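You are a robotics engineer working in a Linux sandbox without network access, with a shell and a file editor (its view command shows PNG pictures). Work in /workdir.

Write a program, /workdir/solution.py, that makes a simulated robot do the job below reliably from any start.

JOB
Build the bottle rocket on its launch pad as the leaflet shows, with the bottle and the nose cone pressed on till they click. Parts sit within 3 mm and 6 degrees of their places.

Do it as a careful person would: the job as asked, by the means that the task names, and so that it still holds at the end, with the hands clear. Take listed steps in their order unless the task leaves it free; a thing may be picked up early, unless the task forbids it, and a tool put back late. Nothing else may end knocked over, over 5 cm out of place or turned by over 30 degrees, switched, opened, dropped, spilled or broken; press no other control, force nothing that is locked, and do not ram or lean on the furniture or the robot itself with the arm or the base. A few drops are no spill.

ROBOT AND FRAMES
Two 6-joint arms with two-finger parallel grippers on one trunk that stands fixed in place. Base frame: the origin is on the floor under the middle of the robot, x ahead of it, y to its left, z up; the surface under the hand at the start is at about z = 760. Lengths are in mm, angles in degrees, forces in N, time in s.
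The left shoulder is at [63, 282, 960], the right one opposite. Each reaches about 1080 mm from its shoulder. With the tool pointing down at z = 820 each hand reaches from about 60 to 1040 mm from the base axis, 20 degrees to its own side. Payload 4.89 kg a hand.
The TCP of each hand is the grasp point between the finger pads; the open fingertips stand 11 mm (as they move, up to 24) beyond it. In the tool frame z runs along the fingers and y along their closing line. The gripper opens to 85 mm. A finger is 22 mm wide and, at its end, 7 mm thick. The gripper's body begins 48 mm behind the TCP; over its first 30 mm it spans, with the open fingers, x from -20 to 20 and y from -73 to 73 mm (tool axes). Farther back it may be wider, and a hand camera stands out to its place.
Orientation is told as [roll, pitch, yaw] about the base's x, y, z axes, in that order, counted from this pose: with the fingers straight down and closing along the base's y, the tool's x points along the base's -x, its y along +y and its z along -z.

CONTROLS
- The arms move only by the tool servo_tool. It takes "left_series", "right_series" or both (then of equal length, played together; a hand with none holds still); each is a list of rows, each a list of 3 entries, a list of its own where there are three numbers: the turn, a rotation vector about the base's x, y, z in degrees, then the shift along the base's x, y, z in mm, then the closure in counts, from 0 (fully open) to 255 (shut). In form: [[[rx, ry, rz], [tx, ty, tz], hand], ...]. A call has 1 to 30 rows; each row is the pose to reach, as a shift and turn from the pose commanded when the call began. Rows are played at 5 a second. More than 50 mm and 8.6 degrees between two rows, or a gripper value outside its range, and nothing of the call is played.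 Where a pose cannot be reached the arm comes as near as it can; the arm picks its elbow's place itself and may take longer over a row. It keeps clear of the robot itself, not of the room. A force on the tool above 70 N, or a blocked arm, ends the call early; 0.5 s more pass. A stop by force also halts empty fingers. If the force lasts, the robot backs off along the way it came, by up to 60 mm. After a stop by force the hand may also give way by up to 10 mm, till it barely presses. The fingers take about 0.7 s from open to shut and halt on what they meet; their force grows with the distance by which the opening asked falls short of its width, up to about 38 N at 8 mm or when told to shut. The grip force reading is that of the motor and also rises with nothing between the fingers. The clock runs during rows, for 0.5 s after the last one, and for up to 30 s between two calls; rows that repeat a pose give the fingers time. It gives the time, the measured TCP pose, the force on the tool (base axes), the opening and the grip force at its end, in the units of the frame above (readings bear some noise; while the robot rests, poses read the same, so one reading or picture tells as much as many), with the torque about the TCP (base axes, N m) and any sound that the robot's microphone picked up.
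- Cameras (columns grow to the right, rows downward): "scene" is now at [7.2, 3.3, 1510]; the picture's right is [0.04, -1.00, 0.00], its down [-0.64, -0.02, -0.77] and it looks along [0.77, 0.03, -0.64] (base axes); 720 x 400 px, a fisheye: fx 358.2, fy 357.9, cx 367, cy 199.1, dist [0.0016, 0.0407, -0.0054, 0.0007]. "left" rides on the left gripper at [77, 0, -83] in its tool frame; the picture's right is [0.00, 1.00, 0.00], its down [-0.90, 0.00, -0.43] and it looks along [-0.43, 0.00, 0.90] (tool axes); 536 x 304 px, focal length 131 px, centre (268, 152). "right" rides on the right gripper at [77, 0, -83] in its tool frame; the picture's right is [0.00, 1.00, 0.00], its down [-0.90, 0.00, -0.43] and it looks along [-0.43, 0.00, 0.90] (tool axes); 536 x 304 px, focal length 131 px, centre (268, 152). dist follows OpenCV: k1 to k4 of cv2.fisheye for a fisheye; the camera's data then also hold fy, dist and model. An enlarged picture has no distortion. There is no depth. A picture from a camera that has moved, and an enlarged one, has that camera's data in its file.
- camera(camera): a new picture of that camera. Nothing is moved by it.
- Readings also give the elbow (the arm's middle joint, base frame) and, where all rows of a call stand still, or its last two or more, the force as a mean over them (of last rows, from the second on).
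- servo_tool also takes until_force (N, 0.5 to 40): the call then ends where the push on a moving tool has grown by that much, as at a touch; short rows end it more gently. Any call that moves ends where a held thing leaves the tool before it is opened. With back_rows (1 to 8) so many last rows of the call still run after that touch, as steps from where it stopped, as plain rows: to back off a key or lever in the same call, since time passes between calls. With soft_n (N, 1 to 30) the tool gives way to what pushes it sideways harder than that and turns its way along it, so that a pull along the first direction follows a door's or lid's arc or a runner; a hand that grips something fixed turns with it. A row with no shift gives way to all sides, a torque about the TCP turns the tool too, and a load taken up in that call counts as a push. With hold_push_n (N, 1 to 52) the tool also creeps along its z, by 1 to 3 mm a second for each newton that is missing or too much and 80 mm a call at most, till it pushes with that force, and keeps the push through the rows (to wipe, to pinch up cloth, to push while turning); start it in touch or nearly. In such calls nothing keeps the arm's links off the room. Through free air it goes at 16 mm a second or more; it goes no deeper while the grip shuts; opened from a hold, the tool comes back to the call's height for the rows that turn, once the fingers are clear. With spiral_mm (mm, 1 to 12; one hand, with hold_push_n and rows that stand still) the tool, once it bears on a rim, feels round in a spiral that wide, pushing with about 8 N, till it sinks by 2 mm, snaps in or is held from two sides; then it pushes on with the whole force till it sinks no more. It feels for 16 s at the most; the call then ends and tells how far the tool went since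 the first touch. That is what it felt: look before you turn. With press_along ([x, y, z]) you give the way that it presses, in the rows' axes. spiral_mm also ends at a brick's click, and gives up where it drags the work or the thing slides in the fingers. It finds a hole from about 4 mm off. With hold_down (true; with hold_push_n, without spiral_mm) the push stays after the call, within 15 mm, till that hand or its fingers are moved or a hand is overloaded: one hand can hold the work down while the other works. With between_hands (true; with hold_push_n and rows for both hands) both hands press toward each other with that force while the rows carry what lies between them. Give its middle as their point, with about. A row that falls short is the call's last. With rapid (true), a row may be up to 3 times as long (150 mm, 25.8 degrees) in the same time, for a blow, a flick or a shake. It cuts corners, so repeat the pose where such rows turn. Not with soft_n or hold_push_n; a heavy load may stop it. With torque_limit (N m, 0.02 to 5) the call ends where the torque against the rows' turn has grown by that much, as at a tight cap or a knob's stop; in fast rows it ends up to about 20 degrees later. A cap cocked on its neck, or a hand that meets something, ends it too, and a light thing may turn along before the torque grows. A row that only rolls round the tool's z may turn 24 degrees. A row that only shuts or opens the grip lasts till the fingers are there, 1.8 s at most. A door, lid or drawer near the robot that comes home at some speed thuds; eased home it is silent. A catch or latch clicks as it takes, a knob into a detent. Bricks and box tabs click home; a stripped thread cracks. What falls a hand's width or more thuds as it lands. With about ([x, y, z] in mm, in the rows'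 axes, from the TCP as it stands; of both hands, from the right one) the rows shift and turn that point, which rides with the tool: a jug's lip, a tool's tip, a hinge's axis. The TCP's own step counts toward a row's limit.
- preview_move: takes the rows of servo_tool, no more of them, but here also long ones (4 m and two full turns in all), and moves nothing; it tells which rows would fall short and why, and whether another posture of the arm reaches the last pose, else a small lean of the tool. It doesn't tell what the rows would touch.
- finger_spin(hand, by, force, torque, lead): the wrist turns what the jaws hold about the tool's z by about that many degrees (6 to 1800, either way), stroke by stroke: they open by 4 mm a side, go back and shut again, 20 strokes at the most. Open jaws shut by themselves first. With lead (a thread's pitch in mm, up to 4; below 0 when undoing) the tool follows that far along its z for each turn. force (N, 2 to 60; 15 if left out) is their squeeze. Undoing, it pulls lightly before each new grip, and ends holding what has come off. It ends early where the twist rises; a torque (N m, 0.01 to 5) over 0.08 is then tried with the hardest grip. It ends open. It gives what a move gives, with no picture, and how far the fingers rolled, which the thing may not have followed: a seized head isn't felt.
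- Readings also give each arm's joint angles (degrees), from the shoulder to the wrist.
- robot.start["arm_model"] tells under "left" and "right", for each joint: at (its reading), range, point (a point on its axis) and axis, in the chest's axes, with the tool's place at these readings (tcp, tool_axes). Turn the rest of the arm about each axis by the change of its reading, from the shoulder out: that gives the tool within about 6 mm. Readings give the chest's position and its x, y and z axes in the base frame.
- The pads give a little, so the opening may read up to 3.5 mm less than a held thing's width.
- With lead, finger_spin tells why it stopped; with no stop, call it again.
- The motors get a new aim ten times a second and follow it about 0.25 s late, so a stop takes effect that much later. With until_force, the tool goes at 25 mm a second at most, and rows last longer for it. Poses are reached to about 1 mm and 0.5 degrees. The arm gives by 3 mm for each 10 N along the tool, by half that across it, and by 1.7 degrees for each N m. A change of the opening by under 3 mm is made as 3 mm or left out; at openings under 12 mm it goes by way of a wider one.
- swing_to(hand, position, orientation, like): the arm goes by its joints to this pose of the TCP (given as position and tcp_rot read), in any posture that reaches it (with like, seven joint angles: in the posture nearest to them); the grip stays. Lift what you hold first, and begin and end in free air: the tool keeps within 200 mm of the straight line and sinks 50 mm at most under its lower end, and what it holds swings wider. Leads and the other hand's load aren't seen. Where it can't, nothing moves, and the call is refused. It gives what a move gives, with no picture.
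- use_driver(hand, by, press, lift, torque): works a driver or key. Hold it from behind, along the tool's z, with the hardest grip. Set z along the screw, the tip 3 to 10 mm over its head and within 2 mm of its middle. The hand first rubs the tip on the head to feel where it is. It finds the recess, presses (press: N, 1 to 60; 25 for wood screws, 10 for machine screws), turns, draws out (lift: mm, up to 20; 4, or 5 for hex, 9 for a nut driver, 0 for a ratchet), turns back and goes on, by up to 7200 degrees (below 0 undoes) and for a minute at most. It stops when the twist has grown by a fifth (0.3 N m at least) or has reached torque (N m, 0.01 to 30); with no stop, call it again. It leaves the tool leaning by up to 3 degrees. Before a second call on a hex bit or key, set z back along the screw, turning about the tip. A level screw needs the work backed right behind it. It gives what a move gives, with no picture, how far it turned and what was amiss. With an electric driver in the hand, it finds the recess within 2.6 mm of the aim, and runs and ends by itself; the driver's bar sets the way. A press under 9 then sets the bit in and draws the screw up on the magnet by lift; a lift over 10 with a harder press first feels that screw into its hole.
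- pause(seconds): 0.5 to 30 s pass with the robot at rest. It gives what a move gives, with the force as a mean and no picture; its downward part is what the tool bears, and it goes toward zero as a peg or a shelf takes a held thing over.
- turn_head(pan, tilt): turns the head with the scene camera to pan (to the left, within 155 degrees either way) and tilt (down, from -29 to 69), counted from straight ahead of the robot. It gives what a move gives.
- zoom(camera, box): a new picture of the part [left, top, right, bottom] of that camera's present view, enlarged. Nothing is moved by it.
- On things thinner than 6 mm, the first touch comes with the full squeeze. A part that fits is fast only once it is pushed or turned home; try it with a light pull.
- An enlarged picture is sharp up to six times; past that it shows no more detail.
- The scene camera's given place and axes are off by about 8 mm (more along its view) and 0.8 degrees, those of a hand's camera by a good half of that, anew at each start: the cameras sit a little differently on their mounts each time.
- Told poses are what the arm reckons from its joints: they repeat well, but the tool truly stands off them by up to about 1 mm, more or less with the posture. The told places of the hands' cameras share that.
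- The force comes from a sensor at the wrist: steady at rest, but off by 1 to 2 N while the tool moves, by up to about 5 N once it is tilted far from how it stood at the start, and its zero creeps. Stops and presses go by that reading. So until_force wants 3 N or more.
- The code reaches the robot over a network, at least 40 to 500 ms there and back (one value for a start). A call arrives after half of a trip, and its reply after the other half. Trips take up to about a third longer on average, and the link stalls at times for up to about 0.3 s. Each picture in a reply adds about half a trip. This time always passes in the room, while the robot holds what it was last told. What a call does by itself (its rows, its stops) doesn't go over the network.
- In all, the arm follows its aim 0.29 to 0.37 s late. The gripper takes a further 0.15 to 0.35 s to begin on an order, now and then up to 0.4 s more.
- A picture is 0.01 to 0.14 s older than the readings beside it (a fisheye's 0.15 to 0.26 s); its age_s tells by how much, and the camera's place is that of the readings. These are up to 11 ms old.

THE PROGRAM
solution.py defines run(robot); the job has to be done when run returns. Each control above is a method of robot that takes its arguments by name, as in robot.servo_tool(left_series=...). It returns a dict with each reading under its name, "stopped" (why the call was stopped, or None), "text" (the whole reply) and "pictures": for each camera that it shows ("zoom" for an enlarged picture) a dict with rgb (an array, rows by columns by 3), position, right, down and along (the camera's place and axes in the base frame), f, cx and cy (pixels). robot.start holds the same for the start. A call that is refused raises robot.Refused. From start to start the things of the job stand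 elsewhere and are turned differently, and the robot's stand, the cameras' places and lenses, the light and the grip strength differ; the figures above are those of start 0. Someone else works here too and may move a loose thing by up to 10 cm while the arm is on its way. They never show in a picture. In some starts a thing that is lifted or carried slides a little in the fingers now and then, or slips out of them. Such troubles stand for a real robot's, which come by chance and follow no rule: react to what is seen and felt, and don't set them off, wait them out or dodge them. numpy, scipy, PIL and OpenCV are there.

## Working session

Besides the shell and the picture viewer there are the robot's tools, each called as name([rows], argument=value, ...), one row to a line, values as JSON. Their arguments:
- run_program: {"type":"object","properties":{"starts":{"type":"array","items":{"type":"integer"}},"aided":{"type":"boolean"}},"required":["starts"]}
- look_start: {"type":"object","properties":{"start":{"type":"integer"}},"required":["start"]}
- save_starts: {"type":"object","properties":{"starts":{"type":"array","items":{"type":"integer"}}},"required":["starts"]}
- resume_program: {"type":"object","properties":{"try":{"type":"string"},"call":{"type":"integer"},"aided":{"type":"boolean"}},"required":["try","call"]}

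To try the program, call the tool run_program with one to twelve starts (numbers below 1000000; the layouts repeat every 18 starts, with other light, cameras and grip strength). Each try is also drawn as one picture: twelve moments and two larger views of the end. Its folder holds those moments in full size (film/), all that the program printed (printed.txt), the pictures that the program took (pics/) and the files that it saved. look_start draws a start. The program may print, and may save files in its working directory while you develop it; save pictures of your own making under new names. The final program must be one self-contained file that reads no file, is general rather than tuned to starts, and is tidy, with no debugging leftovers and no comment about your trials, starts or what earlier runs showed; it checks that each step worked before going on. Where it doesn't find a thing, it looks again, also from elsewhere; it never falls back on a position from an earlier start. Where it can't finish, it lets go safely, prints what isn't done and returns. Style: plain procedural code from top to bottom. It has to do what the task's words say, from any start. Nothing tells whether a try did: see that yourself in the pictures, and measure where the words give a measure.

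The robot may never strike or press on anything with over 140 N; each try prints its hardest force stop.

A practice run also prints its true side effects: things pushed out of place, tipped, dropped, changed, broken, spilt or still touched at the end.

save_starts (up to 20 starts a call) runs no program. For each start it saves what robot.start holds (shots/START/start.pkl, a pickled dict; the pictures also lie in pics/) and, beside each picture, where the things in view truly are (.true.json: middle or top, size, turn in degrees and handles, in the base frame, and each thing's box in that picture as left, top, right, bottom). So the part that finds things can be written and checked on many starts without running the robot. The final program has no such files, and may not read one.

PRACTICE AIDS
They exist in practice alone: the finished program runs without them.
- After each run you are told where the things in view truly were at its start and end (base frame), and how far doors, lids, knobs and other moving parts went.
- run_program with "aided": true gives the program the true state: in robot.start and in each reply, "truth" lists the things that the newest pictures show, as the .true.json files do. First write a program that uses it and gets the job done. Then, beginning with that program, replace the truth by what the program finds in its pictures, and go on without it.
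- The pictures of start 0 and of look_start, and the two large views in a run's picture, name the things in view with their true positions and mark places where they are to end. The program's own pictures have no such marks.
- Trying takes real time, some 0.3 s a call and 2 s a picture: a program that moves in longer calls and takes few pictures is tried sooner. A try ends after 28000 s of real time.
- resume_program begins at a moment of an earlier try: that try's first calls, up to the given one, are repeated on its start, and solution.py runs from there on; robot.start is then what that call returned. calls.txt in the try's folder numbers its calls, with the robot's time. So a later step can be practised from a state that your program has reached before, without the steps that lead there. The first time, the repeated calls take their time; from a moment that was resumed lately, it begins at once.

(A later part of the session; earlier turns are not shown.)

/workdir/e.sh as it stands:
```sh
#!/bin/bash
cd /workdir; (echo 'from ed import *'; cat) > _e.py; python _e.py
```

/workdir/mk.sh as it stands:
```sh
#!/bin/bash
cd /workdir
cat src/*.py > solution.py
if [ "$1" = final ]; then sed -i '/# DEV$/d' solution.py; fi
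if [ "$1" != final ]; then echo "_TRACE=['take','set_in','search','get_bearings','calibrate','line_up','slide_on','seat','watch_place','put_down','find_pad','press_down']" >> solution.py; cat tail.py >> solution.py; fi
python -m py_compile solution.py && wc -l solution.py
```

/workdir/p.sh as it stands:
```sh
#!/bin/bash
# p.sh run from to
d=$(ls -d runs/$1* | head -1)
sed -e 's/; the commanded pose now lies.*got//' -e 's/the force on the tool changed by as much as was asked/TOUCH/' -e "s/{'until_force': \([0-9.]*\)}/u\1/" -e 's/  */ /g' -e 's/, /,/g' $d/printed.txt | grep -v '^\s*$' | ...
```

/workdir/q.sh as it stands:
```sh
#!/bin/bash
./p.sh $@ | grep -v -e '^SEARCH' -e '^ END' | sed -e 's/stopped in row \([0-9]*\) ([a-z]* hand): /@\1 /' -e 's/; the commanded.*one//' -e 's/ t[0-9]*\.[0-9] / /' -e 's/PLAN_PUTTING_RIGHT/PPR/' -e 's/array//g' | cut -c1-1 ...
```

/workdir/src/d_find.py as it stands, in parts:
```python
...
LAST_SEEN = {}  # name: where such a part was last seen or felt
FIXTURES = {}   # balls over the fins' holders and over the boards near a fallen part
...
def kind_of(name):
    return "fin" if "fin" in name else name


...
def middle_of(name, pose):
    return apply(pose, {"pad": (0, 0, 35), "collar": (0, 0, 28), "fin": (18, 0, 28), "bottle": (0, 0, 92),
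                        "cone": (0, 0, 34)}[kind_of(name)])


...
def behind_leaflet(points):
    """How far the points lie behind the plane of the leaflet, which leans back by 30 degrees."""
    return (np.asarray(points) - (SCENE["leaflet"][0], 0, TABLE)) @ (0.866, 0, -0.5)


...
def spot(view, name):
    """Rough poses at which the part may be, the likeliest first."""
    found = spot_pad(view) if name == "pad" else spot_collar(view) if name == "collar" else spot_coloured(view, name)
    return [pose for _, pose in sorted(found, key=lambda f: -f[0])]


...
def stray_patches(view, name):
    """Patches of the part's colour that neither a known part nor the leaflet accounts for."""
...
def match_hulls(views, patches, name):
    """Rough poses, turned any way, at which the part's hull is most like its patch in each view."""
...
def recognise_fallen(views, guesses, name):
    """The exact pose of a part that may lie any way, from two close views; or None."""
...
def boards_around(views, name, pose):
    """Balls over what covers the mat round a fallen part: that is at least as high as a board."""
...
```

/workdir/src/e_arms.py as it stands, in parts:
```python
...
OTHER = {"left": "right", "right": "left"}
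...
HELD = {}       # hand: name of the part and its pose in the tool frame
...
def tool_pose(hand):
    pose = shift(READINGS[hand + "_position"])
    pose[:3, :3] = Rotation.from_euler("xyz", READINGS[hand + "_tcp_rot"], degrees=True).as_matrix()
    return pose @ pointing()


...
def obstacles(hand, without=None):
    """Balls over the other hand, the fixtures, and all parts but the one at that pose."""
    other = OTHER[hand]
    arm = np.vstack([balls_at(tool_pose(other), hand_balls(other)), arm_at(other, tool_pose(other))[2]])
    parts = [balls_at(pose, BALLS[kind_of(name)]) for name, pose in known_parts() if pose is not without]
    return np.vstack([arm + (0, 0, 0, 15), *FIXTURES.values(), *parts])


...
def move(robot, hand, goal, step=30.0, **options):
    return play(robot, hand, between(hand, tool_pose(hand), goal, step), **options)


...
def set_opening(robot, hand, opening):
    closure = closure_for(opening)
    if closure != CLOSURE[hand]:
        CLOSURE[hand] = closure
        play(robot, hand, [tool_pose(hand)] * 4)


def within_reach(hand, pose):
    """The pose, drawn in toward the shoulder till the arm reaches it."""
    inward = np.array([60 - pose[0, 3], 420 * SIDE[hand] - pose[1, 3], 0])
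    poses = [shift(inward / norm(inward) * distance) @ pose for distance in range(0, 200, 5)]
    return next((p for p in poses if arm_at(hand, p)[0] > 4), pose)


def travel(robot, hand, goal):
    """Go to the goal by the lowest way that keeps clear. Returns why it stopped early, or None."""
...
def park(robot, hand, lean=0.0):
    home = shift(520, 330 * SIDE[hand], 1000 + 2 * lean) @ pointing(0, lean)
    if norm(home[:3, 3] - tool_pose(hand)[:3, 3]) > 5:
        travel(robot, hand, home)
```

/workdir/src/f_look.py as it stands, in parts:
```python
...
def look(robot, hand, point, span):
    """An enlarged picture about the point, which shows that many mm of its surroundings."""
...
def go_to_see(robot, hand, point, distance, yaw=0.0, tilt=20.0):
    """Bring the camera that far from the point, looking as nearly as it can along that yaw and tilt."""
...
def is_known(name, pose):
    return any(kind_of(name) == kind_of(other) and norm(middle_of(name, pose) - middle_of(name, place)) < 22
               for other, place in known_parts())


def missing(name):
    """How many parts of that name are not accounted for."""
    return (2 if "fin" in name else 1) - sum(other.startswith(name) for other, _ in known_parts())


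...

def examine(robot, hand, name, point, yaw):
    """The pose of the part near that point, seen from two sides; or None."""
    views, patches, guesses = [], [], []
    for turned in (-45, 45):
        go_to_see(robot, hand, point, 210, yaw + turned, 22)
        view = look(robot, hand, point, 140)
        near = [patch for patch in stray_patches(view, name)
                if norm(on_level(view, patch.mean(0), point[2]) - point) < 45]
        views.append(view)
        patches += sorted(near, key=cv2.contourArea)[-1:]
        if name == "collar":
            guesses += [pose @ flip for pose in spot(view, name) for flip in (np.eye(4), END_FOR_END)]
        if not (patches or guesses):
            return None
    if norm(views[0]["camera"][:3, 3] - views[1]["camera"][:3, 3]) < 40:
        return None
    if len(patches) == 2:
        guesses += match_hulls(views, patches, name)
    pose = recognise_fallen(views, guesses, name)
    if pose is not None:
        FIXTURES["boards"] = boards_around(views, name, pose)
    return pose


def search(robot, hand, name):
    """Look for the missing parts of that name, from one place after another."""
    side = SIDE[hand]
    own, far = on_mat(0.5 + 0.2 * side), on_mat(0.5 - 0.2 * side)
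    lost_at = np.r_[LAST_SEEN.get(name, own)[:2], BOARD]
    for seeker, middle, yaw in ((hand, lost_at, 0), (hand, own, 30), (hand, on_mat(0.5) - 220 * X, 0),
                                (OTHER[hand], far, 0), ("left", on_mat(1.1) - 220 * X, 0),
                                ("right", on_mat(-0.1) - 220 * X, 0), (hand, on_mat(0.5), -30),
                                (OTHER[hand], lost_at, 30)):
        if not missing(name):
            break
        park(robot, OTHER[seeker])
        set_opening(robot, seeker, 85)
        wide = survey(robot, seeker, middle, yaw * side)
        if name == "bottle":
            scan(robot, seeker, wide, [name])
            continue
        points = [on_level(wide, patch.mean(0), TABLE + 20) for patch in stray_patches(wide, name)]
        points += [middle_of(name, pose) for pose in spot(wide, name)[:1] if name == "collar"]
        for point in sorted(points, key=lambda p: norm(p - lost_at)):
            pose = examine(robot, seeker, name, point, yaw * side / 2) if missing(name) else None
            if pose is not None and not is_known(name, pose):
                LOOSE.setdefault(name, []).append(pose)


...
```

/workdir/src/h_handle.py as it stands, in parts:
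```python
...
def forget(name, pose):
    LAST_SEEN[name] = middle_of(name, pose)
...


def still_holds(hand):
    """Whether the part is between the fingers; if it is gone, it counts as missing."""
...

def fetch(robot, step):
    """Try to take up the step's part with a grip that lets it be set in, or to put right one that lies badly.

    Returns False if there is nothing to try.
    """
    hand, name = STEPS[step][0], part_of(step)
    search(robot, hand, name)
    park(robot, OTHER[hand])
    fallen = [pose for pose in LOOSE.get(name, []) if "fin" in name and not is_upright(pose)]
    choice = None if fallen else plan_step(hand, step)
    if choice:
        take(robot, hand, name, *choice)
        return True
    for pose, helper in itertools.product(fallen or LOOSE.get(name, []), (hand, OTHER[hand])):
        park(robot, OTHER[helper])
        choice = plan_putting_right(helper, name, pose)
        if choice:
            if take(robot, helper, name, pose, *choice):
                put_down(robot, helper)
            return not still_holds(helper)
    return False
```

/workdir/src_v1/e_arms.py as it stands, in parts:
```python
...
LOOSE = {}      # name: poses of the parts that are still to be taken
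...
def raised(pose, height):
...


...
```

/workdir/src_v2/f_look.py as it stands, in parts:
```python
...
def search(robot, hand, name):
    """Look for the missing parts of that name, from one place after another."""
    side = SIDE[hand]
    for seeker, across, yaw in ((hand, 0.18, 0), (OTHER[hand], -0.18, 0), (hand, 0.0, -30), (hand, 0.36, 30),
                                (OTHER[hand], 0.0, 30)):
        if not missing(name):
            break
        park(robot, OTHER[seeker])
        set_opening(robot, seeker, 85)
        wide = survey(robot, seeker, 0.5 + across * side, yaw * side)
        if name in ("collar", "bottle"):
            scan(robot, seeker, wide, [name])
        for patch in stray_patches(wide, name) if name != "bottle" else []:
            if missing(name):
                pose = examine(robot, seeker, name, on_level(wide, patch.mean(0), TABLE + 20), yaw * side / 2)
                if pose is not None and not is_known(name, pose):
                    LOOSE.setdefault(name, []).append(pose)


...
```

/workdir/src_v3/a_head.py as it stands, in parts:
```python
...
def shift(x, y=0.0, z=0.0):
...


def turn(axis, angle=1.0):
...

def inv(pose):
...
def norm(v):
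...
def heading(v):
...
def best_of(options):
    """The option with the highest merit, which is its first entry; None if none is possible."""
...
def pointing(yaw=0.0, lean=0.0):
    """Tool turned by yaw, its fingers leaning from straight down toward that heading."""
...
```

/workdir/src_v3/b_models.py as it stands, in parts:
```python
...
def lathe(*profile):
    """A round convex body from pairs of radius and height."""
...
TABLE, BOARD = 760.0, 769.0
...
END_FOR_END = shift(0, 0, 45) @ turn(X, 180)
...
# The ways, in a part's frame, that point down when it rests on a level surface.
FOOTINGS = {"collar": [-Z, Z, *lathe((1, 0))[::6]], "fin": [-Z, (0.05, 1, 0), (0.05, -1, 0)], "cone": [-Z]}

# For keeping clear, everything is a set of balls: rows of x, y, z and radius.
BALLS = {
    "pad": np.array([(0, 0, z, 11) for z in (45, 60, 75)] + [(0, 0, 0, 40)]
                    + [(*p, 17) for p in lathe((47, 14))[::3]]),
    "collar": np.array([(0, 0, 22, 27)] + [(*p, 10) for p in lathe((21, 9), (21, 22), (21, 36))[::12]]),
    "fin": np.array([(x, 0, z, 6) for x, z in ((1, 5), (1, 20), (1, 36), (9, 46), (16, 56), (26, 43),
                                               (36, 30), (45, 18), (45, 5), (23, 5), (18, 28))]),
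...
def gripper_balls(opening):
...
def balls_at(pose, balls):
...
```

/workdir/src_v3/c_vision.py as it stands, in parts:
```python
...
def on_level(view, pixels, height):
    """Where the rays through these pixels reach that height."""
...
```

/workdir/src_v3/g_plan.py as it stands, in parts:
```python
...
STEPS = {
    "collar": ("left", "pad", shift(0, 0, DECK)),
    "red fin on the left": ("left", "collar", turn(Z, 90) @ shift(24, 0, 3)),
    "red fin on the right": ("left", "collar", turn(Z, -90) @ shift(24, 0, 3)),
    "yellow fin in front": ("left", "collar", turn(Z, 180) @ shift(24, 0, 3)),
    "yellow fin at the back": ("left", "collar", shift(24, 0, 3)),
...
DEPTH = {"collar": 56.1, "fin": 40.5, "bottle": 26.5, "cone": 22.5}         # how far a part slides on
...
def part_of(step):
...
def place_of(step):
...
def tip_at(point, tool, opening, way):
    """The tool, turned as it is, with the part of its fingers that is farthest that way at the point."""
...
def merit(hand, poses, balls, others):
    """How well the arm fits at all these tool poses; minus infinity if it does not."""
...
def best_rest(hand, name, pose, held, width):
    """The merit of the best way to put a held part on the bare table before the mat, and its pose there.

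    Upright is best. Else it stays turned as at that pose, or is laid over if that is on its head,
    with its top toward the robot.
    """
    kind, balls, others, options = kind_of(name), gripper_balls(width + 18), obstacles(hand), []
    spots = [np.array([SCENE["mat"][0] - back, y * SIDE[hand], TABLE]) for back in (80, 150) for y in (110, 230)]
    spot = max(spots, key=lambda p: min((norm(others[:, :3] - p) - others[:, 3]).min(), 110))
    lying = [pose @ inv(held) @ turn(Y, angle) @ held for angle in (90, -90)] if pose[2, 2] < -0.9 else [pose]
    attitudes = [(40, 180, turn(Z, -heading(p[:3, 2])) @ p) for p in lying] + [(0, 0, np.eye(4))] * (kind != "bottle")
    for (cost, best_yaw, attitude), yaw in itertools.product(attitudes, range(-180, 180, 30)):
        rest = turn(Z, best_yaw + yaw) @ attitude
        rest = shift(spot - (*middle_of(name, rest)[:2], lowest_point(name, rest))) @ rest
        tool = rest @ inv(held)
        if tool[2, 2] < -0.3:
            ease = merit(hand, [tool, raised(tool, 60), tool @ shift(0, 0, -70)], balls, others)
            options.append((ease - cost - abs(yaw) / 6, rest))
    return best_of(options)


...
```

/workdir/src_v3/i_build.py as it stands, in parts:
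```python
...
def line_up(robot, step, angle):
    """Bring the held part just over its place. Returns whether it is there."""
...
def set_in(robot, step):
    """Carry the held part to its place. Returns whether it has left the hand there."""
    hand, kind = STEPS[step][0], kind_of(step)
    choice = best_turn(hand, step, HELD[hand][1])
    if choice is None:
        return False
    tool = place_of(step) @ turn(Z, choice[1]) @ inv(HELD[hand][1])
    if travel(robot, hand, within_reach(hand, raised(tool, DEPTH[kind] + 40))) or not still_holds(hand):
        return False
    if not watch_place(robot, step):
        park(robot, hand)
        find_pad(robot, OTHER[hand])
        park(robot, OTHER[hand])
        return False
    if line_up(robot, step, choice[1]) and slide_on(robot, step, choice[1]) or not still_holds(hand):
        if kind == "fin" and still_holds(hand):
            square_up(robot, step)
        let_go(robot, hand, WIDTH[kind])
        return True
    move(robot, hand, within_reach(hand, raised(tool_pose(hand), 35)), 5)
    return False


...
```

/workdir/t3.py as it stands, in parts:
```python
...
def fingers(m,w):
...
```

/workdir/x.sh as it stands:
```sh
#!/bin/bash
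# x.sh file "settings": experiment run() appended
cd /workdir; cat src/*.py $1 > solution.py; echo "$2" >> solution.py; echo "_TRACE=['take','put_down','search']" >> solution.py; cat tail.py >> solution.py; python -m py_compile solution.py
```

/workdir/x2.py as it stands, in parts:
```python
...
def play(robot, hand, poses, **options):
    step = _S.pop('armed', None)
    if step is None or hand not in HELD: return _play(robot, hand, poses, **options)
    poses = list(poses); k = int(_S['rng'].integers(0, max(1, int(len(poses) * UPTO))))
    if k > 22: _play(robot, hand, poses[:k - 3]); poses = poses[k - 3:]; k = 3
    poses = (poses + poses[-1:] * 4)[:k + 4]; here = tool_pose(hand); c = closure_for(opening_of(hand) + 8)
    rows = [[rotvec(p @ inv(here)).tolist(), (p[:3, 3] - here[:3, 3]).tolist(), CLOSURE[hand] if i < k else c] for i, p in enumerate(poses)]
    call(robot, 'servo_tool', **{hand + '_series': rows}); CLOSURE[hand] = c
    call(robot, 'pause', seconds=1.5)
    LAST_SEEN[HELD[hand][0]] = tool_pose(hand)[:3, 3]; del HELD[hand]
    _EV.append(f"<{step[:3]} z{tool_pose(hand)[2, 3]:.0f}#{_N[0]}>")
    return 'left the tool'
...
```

```bash
cd /workdir && ./q.sh 029_start10 26 132 | cut -c1-150 | head -70; python v.py 029_start10 32 34 36 38 40 42 raw
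```

```text
 #26 l n6 p[766.0,154.9,830.2] r[0.3,-0.1,-0.3] F[0.3,-0.1,-0.7] w58.9/26 
 #27 l n4 p[766.1,154.9,865.8] r[0.3,-0.1,-0.3] F[0.1,0.4,-0.8] w58.9/26 
TAKE left collar 58.7 -> True
 #28 l n10 p[768.6,-43.3,920.7] r[0.0,0.1,0.2] F[0.4,0.1,0.0] w49.2/0 @10 the held thing left the tool 
 #29 l n0 {'seconds': 1.5} p[768.6,-43.2,920.6] r[0.0,0.1,0.2] F[0.7,0.1,0.1] w49.2/0 
TRAVEL @10 the held thing left the tool
The collar has slipped out of the fingers.
 #30 l n5 p[768.6,-43.2,920.6] r[0.0,0.1,0.2] F[0.4,-0.2,0.2] w85.1/0 
 #31 l n5 p[744.5,-42.8,1037.9] r[-0.1,-14.9,0.2] F[0.5,-0.5,0.1] w85.1/0 
 #33 l n8 p[828.5,-47.4,917.5] r[0.2,-16.9,-45.2] F[0.2,-0.3,-0.1] w85.1/0 
 #35 l n14 p[827.7,-20.0,917.9] r[0.0,-17.2,44.9] F[0.4,-0.6,0.1] w85.1/0 
 fallen: none
 #37 l n18 p[714.4,-316.2,951.6] r[0.0,-29.0,-70.0] F[0.9,0.1,-0.6] w85.1/0 
 #40 l n6 p[848.0,-281.5,932.4] r[-0.4,-53.0,-44.9] F[1.2,-0.4,-0.2] w85.1/0 
 #43 l n14 p[794.7,70.4,1037.2] r[0.4,-15.1,30.0] F[1.4,-0.7,0.2] w85.1/0 
 #45 l n10 p[800.0,-72.2,918.2] r[-0.2,-16.9,-29.7] F[0.6,0.3,0.1] w85.1/0 
 #47 l n14 p[792.7,-45.6,917.4] r[-0.2,-17.2,59.7] F[0.3,-0.5,0.4] w85.1/0 
 fallen: none
 #49 l n14 p[818.7,-30.3,925.6] r[0.3,-16.6,-29.9] F[0.7,-0.2,-0.1] w85.1/0 
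 #51 l n14 p[810.6,-5.0,926.7] r[0.0,-17.3,59.8] F[0.7,-0.3,-0.1] w85.1/0 
 fallen: none
 #53 l n10 p[571.5,-50.4,1036.8] r[0.1,-15.0,0.1] F[1.0,0.0,-0.1] w85.1/0 
 #55 l n11 p[713.9,-271.6,919.6] r[0.0,-28.7,-45.2] F[1.0,-0.2,-0.2] w85.1/0 
 #58 l n20 p[961.8,228.7,917.2] r[-0.2,-17.3,-45.0] F[1.1,0.4,-0.1] w85.1/0 
 #60 l n14 p[961.4,255.7,917.6] r[0.0,-17.0,45.4] F[0.2,-0.3,0.4] w85.1/0 
 fallen: none
 #62 l n20 p[826.7,-285.1,932.3] r[0.5,-52.9,-45.4] F[2.2,0.0,-0.8] w85.1/0 
 #67 l n25 p[520.4,330.0,1000.0] r[-0.2,0.1,0.0] F[0.1,-0.5,0.0] w85.1/0 
 #68 r n12 p[792.2,-184.8,1037.1] r[-0.2,-14.9,0.3] F[-1.3,-1.2,0.8] w85.1/0 
 #70 r n9 p[803.7,-3.4,918.2] r[0.0,-17.1,-45.1] F[-0.3,-1.7,0.0] w85.1/0 
 #72 r n14 p[804.5,24.1,917.7] r[0.2,-17.2,44.9] F[-0.8,-0.9,1.0] w85.1/0 
 fallen: none
 #74 r n15 p[748.3,-372.9,917.7] r[0.2,-16.7,-44.9] F[-0.7,-1.2,0.5] w85.1/0 
 #76 r n14 p[748.5,-345.6,918.9] r[-0.3,-17.0,44.9] F[-1.7,-0.8,0.8] w85.1/0 
 fallen: none
 #78 r n14 p[933.7,-375.0,934.0] r[0.0,-17.3,-45.1] F[-1.0,-0.9,-0.5] w85.1/0 
 #80 r n14 p[932.9,-348.7,934.6] r[0.0,-16.7,45.1] F[-1.6,-0.3,1.4] w85.1/0 
 fallen: none
 #82 r n15 p[519.8,-330.4,1000.4] r[0.1,-0.2,0.1] F[-0.2,-0.5,-0.7] w85.1/0 
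 #83 l n4 p[571.2,349.5,1037.8] r[0.0,-14.8,0.4] F[0.4,-0.1,0.4] w85.1/0 
 #85 l n24 p[880.3,-241.8,919.8] r[0.2,-53.1,-45.4] F[1.4,0.2,-1.0] w85.1/0 
 #88 l n24 p[520.0,330.2,999.7] r[-0.1,-0.2,-0.1] F[0.3,-0.5,-0.1] w85.1/0 
 #89 r n6 p[571.6,-451.8,1038.1] r[0.1,-15.0,-0.3] F[-1.2,-0.5,0.8] w85.1/0 
 #91 r n22 p[836.7,93.3,935.3] r[0.2,-28.8,-20.2] F[-1.4,-1.3,0.3] w85.1/0 
 #93 r n17 p[743.3,-348.9,917.8] r[0.0,-17.0,-45.0] F[-0.7,-0.8,-0.1] w85.1/0 
 #95 r n14 p[742.8,-321.2,918.4] r[-0.3,-17.0,45.1] F[-1.3,-0.3,1.5] w85.1/0 
 fallen: none
 #97 r n14 p[989.7,-427.1,917.0] r[0.4,-17.2,-45.1] F[-0.4,-1.1,-0.1] w85.1/0 
 #99 r n14 p[990.0,-400.4,918.3] r[-0.5,-17.1,45.2] F[-1.5,-0.5,1.1] w85.1/0 
 fallen: none
 #101 r n18 p[519.7,-330.2,999.4] r[0.1,0.2,0.0] F[-0.5,-0.6,0.2] w85.1/0 
 #102 l n17 p[795.1,-39.3,1036.9] r[0.0,-15.0,-29.8] F[1.1,0.0,-0.3] w85.1/0 
 #104 l n6 p[794.1,-66.8,918.7] r[0.0,-17.1,-60.0] F[0.1,0.2,0.1] w85.1/0 
 #106 l n14 p[801.5,-41.1,917.8] r[0.1,-17.1,30.0] F[0.8,-0.1,0.1] w85.1/0 
 fallen: none
 #108 l n14 p[730.6,-260.1,917.4] r[0.1,-16.6,-60.0] F[0.6,0.3,-0.7] w85.1/0 
 #110 l n7 p[738.2,-250.3,917.9] r[-0.2,-17.2,-20.0] F[1.3,0.0,0.0] w85.1/0 
 fallen: none
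 #112 l n9 p[871.7,-248.6,940.9] r[0.0,-53.1,-60.0] F[1.0,0.2,-0.8] w85.1/0 
 #115 l n24 p[519.5,329.3,999.9] r[0.1,0.1,0.0] F[0.5,0.2,0.2] w85.1/0 
 #116 r n13 p[747.5,-55.0,1037.5] r[0.1,-15.0,30.1] F[-1.0,-0.2,1.3] w85.1/0 
 #118 r n10 p[825.1,-19.1,918.1] r[0.1,-16.9,-30.0] F[-0.5,-0.9,0.2] w85.1/0 
 #120 r n14 p[817.4,7.3,917.7] r[-0.1,-17.0,59.7] F[-1.2,-0.5,1.7] w85.1/0 
 fallen: none
 #122 r n14 p[842.2,-306.5,918.3] r[0.2,-17.2,-29.8] F[-0.8,-0.8,-0.2] w85.1/0 
 #124 r n5 p[943.6,-365.6,925.4] r[-0.1,-16.8,-30.1] F[-0.7,-1.9,0.5] w85.1/0 
 #126 r n14 p[936.0,-339.0,925.4] r[0.0,-17.0,60.0] F[-1.2,-0.9,1.1] w85.1/0 
 fallen: none
 #128 r n14 p[994.2,-397.5,917.7] r[-0.3,-17.0,-29.8] F[-1.0,-1.4,0.2] w85.1/0 
 #130 r n14 p[986.3,-370.2,917.9] r[0.3,-17.1,60.0] F[-0.5,-0.2,1.4] w85.1/0 
```

View /workdir/o.png

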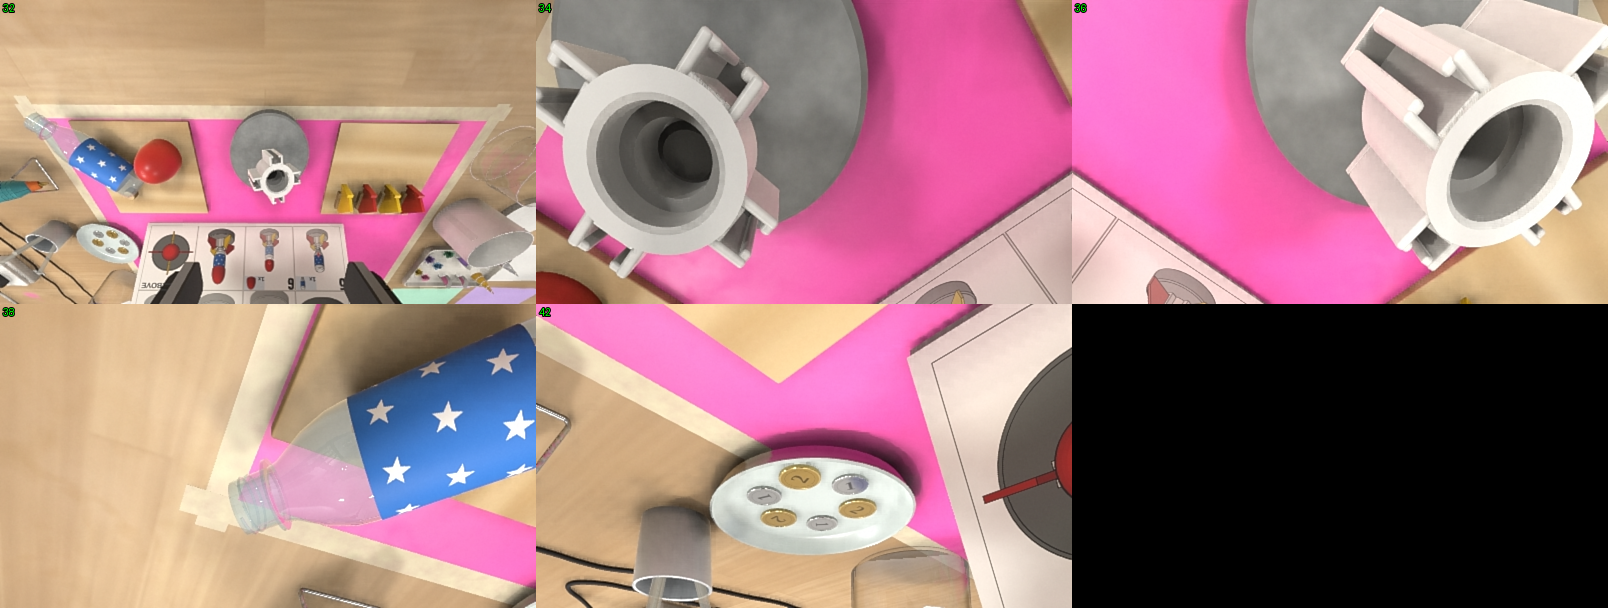

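```bash
cd /workdir && ./q.sh 029_start5 156 215 | cut -c1-150; ./q.sh 029_start2 105 116 | cut -c1-150;  python v.py 029_start2 110 112 114 raw; cp o.png o1.png
```

```text
 #156 l n0 {'seconds': 1.5} p[778.4,50.2,922.0] r[-0.2,12.1,-89.5] F[0.1,-0.2,-0.3] w12.9/0 
TRAVEL left the tool
 #157 l n5 p[778.4,50.2,922.0] r[-0.2,12.1,-89.5] F[0.0,-0.5,0.1] w85.3/0 
 #158 l n15 p[755.0,49.9,1037.8] r[-0.2,-15.0,0.1] F[0.5,-0.4,-0.3] w85.3/0 
 #160 l n8 p[744.8,-5.6,917.7] r[0.1,-17.1,-45.1] F[0.9,-0.4,-0.4] w85.3/0 
 #162 l n14 p[744.4,21.2,917.6] r[-0.2,-17.1,45.2] F[0.0,0.0,0.8] w85.3/0 
 rest [1.0,1.09]
 fallen#161 red fin [727.8 20.3 813.3 99.2 116.1] ny-0.01 share 0.99 err[-0. 0.1 -1. 0.2] tilt116
PPR left red fin -> (([10.1,0. ,24. ]),([ 0.9,-0. ,0.5]),4.7)
 #164 l n5 p[744.4,21.3,917.6] r[-0.1,-17.1,45.1] F[0.3,0.0,0.8] w22.8/0 
 #165 l n10 p[729.9,9.0,876.1] r[0.4,4.0,98.0] F[0.5,-0.3,-0.4] w22.8/0 
 #166 l n5 u6 p[729.6,7.0,841.7] r[0.4,4.0,97.9] F[0.4,-0.4,-0.5] w22.4/0 
 see#167 red fin [727.8 20.7 813.4 99.1 116.1] moved[0. 0.5 0.1] share 1.00 err[ 0. 0.7 -0.9 0.1] tilt116
 #168 l n2 p[730.5,6.8,840.0] r[0.9,3.9,98.4] F[0.7,-0.9,-0.4] w22.8/0 
 #169 l n11 u5 p[729.6,3.7,794.0] r[0.5,3.9,98.4] F[0.9,-0.2,-0.2] w22.8/0 
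 see#170 red fin [728. 21.2 813.1 98.6 115.8] moved[ 0.1 0.4 -0.3] share 0.97 err[ 0.1 0.9 -1.1 -0.4] tilt116
 #171 l n2 u5 p[730.5,3.8,793.1] r[0.0,4.0,97.9] F[0.9,-0.7,-0.4] w22.8/0 
 #172 l n5 p[730.5,3.8,793.1] r[0.0,4.0,97.9] F[0.9,-0.6,-0.3] w9.5/27 
 #173 l n6 p[731.0,3.6,818.2] r[0.0,4.0,97.9] F[0.1,-0.3,-0.5] w9.5/27 
 #174 l n4 p[730.4,3.8,853.3] r[0.0,4.0,97.9] F[0.6,-0.3,-0.6] w9.5/27 
TAKE left red fin 4.7 -> True
 #175 l n15 p[599.0,109.8,844.4] r[0.2,4.1,0.1] F[0.5,-0.9,-0.7] w9.5/27 
 held#176 red fin [617.3 109.7 863.9 1. 114.1] moved[ 1.2 -0.1 -0.1] share 0.78 err[ 0.9 -0.1 -0.7 -1. ] tilt116
 #177 l n10 u4 p[598.5,110.0,801.1] r[-0.2,2.2,-0.4] F[0.3,-0.7,-0.1] w9.5/27 
 #178 l n18 u3 p[598.1,109.8,792.3] r[-0.2,2.2,0.1] F[0.4,-0.7,0.0] w9.5/27 @14 TOUCH 
 #179 l n5 p[598.1,109.7,792.3] r[-0.2,2.2,0.1] F[0.6,-0.5,-0.2] w27.2/0 
 #180 l n8 p[601.2,110.1,862.1] r[-0.2,2.2,0.1] F[0.3,-0.5,-0.1] w27.2/0 
PUT_DOWN left -> None
 #181 l n5 p[601.2,110.1,862.0] r[-0.2,2.2,0.1] F[0.3,-0.4,-0.1] w85.3/0 
 #182 l n7 p[574.0,110.2,1038.1] r[-0.1,-15.1,0.1] F[0.2,-0.1,-0.2] w85.3/0 
 #184 l n8 p[607.1,97.2,917.4] r[-0.1,-16.7,-45.3] F[0.7,-0.7,-0.3] w85.3/0 
 #186 l n14 p[608.1,123.9,917.3] r[0.1,-17.1,45.2] F[0.4,0.1,0.0] w85.3/0 
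 rest [1.0,1.08,0.9]
 fallen#185 red fin [605.8 110.5 811.3 0.9 129.3] ny-0.00 share 0.98 err[ 0. 0.3 -1. 0.9] tilt129
PPR left red fin -> (([12.7,0. ,20.7]),([ 0.7,-0. ,0.7]),4.7)
 #188 l n5 p[608.2,123.9,917.4] r[0.1,-17.1,45.2] F[0.3,-0.2,0.3] w22.4/0 
 #189 l n9 p[605.7,110.7,871.2] r[0.2,5.7,0.7] F[0.1,-0.5,-0.2] w22.4/0 
 #190 l n5 u6 p[602.8,110.6,836.1] r[0.2,5.7,0.8] F[0.3,-0.3,-0.5] w22.4/0 
 see#191 red fin [605.9 110.2 811.4 0.8 129.1] moved[ 0.1 -0.3 0.1] share 0.95 err[ 0. 0.2 -0.9 0.8] tilt129
 #192 l n2 p[601.9,109.7,834.2] r[-0.3,5.7,0.8] F[0.3,-0.2,-0.5] w22.4/0 
 #193 l n11 u5 p[597.8,110.3,788.4] r[0.2,5.7,0.8] F[0.9,-0.5,-0.3] w22.4/0 
 see#194 red fin [606.5 110.3 811.7 1. 128.8] moved[0.6 0.1 0.3] share 0.77 err[ 0.5 0.3 -0.5 1. ] tilt129
 #195 l n2 u5 p[599.0,110.2,789.5] r[0.2,6.2,0.3] F[0.7,-0.1,-0.5] w22.4/0 
 #196 l n5 p[599.0,110.2,789.5] r[0.2,6.2,0.3] F[0.6,0.0,-0.6] w9.5/27 
 #197 l n6 p[598.5,110.1,814.5] r[0.2,6.2,0.3] F[0.5,0.1,-0.7] w9.5/27 
 #198 l n4 p[598.5,110.2,848.9] r[0.2,6.2,0.3] F[0.7,-0.3,-0.8] w9.5/27 
TAKE left red fin 4.7 -> True
 #199 l n2 p[601.7,110.7,838.8] r[0.3,6.4,0.3] F[0.0,-0.5,-0.5] w9.5/27 
 held#200 red fin [608.9 110.6 862.3 0.7 128.3] moved[-1. -0.1 0.7] share 0.69 err[ 0.6 -0.4 1.2 -0.3] tilt129
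 #201 l n10 u4 p[601.7,109.3,796.3] r[0.3,5.9,0.3] F[0.8,-0.5,-0.2] w9.5/26 
 #202 l n19 u3 p[601.9,110.2,789.6] r[0.3,5.9,-0.2] F[0.1,-0.3,0.2] w9.5/27 @10 TOUCH 
 #203 l n5 p[601.9,110.2,789.6] r[0.3,5.9,-0.2] F[0.1,-0.2,0.2] w27.9/0 
 #204 l n8 p[609.5,109.4,859.4] r[0.3,5.9,-0.2] F[0.0,-0.3,-0.5] w27.9/0 
PUT_DOWN left -> None
 #205 l n5 p[609.5,109.4,859.3] r[0.3,5.9,-0.2] F[0.1,-0.2,-0.5] w85.3/0 
 #206 l n8 p[577.5,110.5,1037.7] r[-0.1,-14.8,0.2] F[0.4,0.8,-0.2] w85.3/0 
 #208 l n8 p[611.1,97.5,917.4] r[0.1,-17.0,-45.0] F[1.0,-0.3,-0.7] w85.3/0 
 #210 l n14 p[611.4,124.4,917.9] r[-0.2,-17.0,45.0] F[-0.1,-0.3,0.0] w85.3/0 
 rest [1.0,1.07]
 fallen#209 red fin [608.8 110.4 811.2 0.2 129.2] ny-0.00 share 0.94 err[ 0.1 0.4 -1.1 0.2] tilt129
PPR left red fin -> (([12.7,0. ,20.7]),([ 0.7,-0. ,0.7]),4.7)
 #212 l n5 p[611.5,124.4,917.9] r[-0.2,-17.0,45.0] F[0.1,-0.3,-0.1] w22.8/0 
 #213 l n9 p[608.7,110.3,870.5] r[0.3,5.8,0.2] F[0.7,-0.2,-0.4] w22.8/0 
 #214 l n5 u6 p[606.1,111.1,836.5] r[-0.3,5.7,0.1] F[0.3,0.0,-0.3] w22.8/0 
 see#215 red fin [609. 110.4 811.3 0.2 129.1] moved[ 0.1 -0. 0.1] share 0.96 err[ 0.1 0.5 -0.9 0.2] tilt129
 #105 l n4 p[697.7,243.0,876.7] r[0.2,0.1,58.3] F[0.6,-0.2,0.5] w4.8/41 
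TAKE left red fin 4.7 -> True
 #106 l n12 p[684.6,126.9,966.5] r[0.0,-0.1,-22.3] F[0.1,0.6,0.5] w12.8/0 {'heard': 'thud'}
 #107 l n0 {'seconds': 1.5} p[684.5,126.8,966.5] r[0.0,-0.1,-22.3] F[0.3,0.6,0.5] w12.8/0 
TRAVEL left the tool
 #108 l n5 p[684.6,127.1,967.1] r[0.0,-0.1,-22.3] F[-0.3,0.4,0.4] w85.2/0 
 #109 l n5 p[660.6,127.1,1037.4] r[-0.1,-14.9,-0.2] F[0.4,-0.6,0.2] w85.2/0 
 #111 l n8 p[809.0,164.0,917.8] r[0.1,-16.9,-45.1] F[1.1,-0.3,0.6] w85.2/0 
 #113 l n14 p[808.9,191.7,917.9] r[-0.2,-16.9,45.0] F[1.3,-0.9,0.1] w85.2/0 
 rest [0.96,1.08,0.75]
 fallen#112 red fin [773.8 186.3 778. 37.3 100.5] ny0.95 share 0.76 err[ 1.8 -0.6 -0.3 0.3] tilt99
PPR left red fin -> None
 #115 l n13 p[519.9,329.9,999.6] r[0.1,0.0,0.2] F[0.3,-0.5,0.7] w85.2/0 
PPR right red fin -> None
Not done: red fin on the right,yellow fin in front,yellow fin at the back,bottle,cone
```

View /workdir/o1.png

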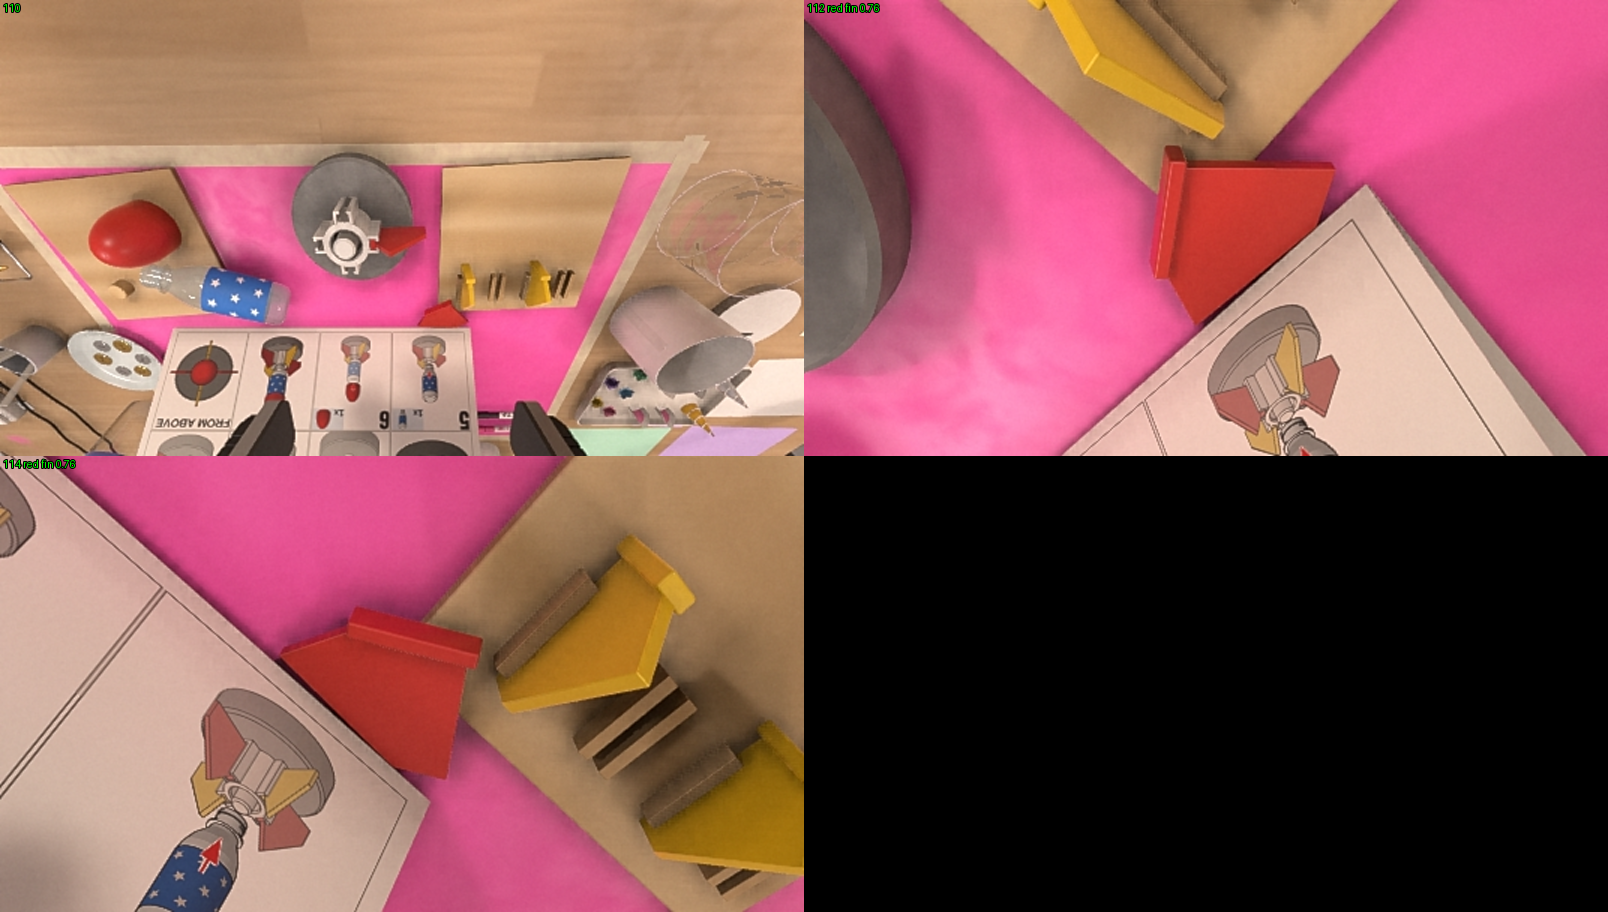

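```bash
cd /workdir && ./e.sh <<'EOF'
rep('b', '''FOOTINGS = {"collar": [-Z, Z, *lathe((1, 0))[::6]], "fin": [-Z, (0.05, 1, 0), (0.05, -1, 0)], "cone": [-Z]}''',
'''FOOTINGS = {"collar": [-Z, Z, *lathe((1, 0))[::6]], "fin": [-Z, (0.05, 1, 0), (0.05, -1, 0)],
            "bottle": [], "cone": [-Z]}''')
cut('f', 'def examine', 'def search', '''def examine(robot, hand, name, point, yaw, guesses=()):
    """Look from two sides for the part near that point, and note its pose if it is there."""
    views, patches, guesses = [], [], list(guesses)
    for turned in (-45, 45):
        go_to_see(robot, hand, point, 210, yaw + turned, 22)
        view = look(robot, hand, point, 140)
        near = [patch for patch in stray_patches(view, name)
                if norm(on_level(view, patch.mean(0), point[2]) - point) < 45]
        views.append(view)
        patches += sorted(near, key=cv2.contourArea)[-1:]
        if name == "collar":
            guesses += [pose @ flip for pose in spot(view, name) for flip in (np.eye(4), END_FOR_END)]
        if not (patches or guesses):
            return
    if norm(views[0]["camera"][:3, 3] - views[1]["camera"][:3, 3]) < 40:
        return
    if len(patches) == 2 and name != "bottle":
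        guesses += match_hulls(views, patches, name)
    pose = recognise_fallen(views, guesses, name)
    if pose is not None and not is_known(name, pose):
        LOOSE.setdefault(name, []).append(pose)
        FIXTURES["boards"] = boards_around(views, name, pose)


''')
rep('f', '''            pose = examine(robot, seeker, name, point, yaw * side / 2) if missing(name) else None
            if pose is not None and not is_known(name, pose):
                LOOSE.setdefault(name, []).append(pose)
''', '''            if missing(name):
                examine(robot, seeker, name, point, yaw * side / 2)
''')
rep('g', '''    Upright is best. Else it stays turned as at that pose, or is laid over if that is on its head,
    with its top toward the robot.
''', '''    Upright is best. Else it stays turned as at that pose, or gets a quarter turn if that is head
    down, with its top toward the robot.
''', '''    lying = [pose @ inv(held) @ turn(Y, angle) @ held for angle in (90, -90)] if pose[2, 2] < -0.9 else [pose]
    attitudes = [(40, 180, turn(Z, -heading(p[:3, 2])) @ p) for p in lying] + [(0, 0, np.eye(4))] * (kind != "bottle")
''', '''    lying = [pose] + [pose @ inv(held) @ turn(Y, angle) @ held for angle in (90, -90) if pose[2, 2] < -0.3]
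    attitudes = [(40 - 120 * min(p[2, 2], 0), 180, turn(Z, -heading(p[:3, 2])) @ p) for p in lying]
    attitudes += [(0, 0, np.eye(4))] * (kind != "bottle")
''')
open('src/g_plan.py','a').write('''def plan_dragging(hand, name, pose):
    """The tool's pose on top of a lying part, and the shift that drags it to the most room; or None."""
    others, options = obstacles(hand, pose), []
    standing = others[others[:, 2] + others[:, 3] > BOARD + 3]
    for yaw, lean, way in itertools.product(range(-90, 91, 45), (0, 20), lathe((55, 0))[::3]):
        tool = tip_at(middle_of(name, pose) + 3 * Z, pointing(yaw, lean), 0, -Z)
        balls = np.vstack([gripper_balls(0), balls_at(inv(tool) @ raised(pose, 4), BALLS[kind_of(name)])])
        ease = min(merit(hand, [raised(tool, height) for height in (3, 50)], gripper_balls(0), others),
                   merit(hand, [shift(way * part) @ tool for part in (0.4, 0.7, 1)], balls, others))
        end = middle_of(name, pose) + way
        free = min((norm(standing[:, :3] - end) - standing[:, 3]).min(), -behind_leaflet(end))
        options.append((ease + free, (tool, way)))
    return (best_of(options) or (0, None))[1]


''')
cut('h', 'def fetch', '    fallen =', '''def drag_out(robot, hand, name, pose, tool, way):
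    """Drag a part that no grip fits on toward more room, under the shut fingers."""
    set_opening(robot, hand, 0)
    stopped = travel(robot, hand, raised(tool, 50))
    forget(name, pose)
    if not stopped:
        if move(robot, hand, raised(tool, -6), 2, until_force=3):
            move(robot, hand, shift(way) @ tool_pose(hand), 3, hold_push_n=4)
        move(robot, hand, within_reach(hand, raised(tool_pose(hand), 60)), 10)


def look_on_rocket(robot, step):
    """A part that was lost over the rocket may have come to rest on it."""
    hand, name, place = STEPS[step][0], part_of(step), place_of(step)
    if missing(name) and name in LAST_SEEN and norm((LAST_SEEN[name] - place[:3, 3])[:2]) < 60:
        depth = DEPTH[kind_of(step)]
        park(robot, OTHER[hand])
        set_opening(robot, hand, 85)
        examine(robot, hand, name, middle_of(name, raised(place, 0.7 * depth)), 0,
                [raised(place, height) for height in np.arange(0, depth + 10, 10)])


def fetch(robot, step):
    """Try to take up the step's part with a grip that lets it be set in, or to put right one that lies badly.

    Returns False if there is nothing to try.
    """
    hand, name = STEPS[step][0], part_of(step)
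    look_on_rocket(robot, step)
    search(robot, hand, name)
    park(robot, OTHER[hand])
''')
rep('h', '''            return not still_holds(helper)
    return False
''', '''            return not still_holds(helper)
    for pose, helper in itertools.product(fallen, (hand, OTHER[hand])):
        park(robot, OTHER[helper])
        choice = plan_dragging(helper, name, pose)
        if choice:
            drag_out(robot, helper, name, pose, *choice)
            return True
    return False
''')
rep('i', '''    tool = place_of(step) @ turn(Z, choice[1]) @ inv(HELD[hand][1])
    if travel(robot, hand, within_reach(hand, raised(tool, DEPTH[kind] + 40))) or not still_holds(hand):
        return False
''', '''    over = within_reach(hand, raised(place_of(step) @ turn(Z, choice[1]) @ inv(HELD[hand][1]), DEPTH[kind] + 40))
    travel(robot, hand, over)
    if norm((over - tool_pose(hand))[:3, 3]) > 10:
        return False
''')
EOF
tail -c 300 src/g_plan.py | cat -A | tail -5; grep -n "^def plan_dragging" -B4 src/g_plan.py; sed -n '/^def play/,/^def move/p' src/e_arms.py | head -3; cat runs/029_start2/calls.txt | sed -n '105,109p'
```

```text
        free = min((norm(standing[:, :3] - end) - standing[:, 3]).min(), -behind_leaflet(end))$
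        options.append((ease + free, (tool, way)))$
    return (best_of(options) or (0, None))[1]$
$
$
148-            options.append((pick[0] + rest[0] - cost, (pick[1], width)))
149-    return (best_of(options) or (0, None))[1]
150-
151-
152:def plan_dragging(hand, name, pose):
def play(robot, hand, poses, **options):
    """Take the tool through the poses and let it settle. Returns why it stopped early, or None."""
    poses, stopped = list(poses) + poses[-1:], None
105 184.6 s servo_tool
106 188.0 s servo_tool
107 190.2 s pause
108 193.0 s servo_tool
109 195.0 s servo_tool
```

```bash
cd /workdir && ./e.sh <<'EOF'
rep('i', '''    travel(robot, hand, over)
''', '''    travel(robot, hand, over)
    lost = not still_holds(hand)
''', '''    if line_up(robot, step, choice[1]) and slide_on''', '''    if lost or line_up(robot, step, choice[1]) and slide_on''')
EOF
sed -i "s/k = int(_S\['rng'\].integers(0, max(1, int(len(poses) \* UPTO))))/k = int(_S['rng'].integers(0, max(1, int(len(poses) * UPTO)))) if UPTO > 0 else max(0, len(poses) - int(_S['rng'].integers(0, -UPTO)))/" x2.py
sed -i "s/_TRACE=\['take','put_down','search'\]/_TRACE=['take','put_down','search','seat','drag_out']/" x.sh
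sed -i "s/'press_down'\]/'press_down','drag_out']/" mk.sh
./x.sh x2.py "DROPS={'red':1,'yellow':1}; SKIP=['bottle','cone','yellow']; UPTO=1.0; SEED=1"
```

```text
(no output)
```

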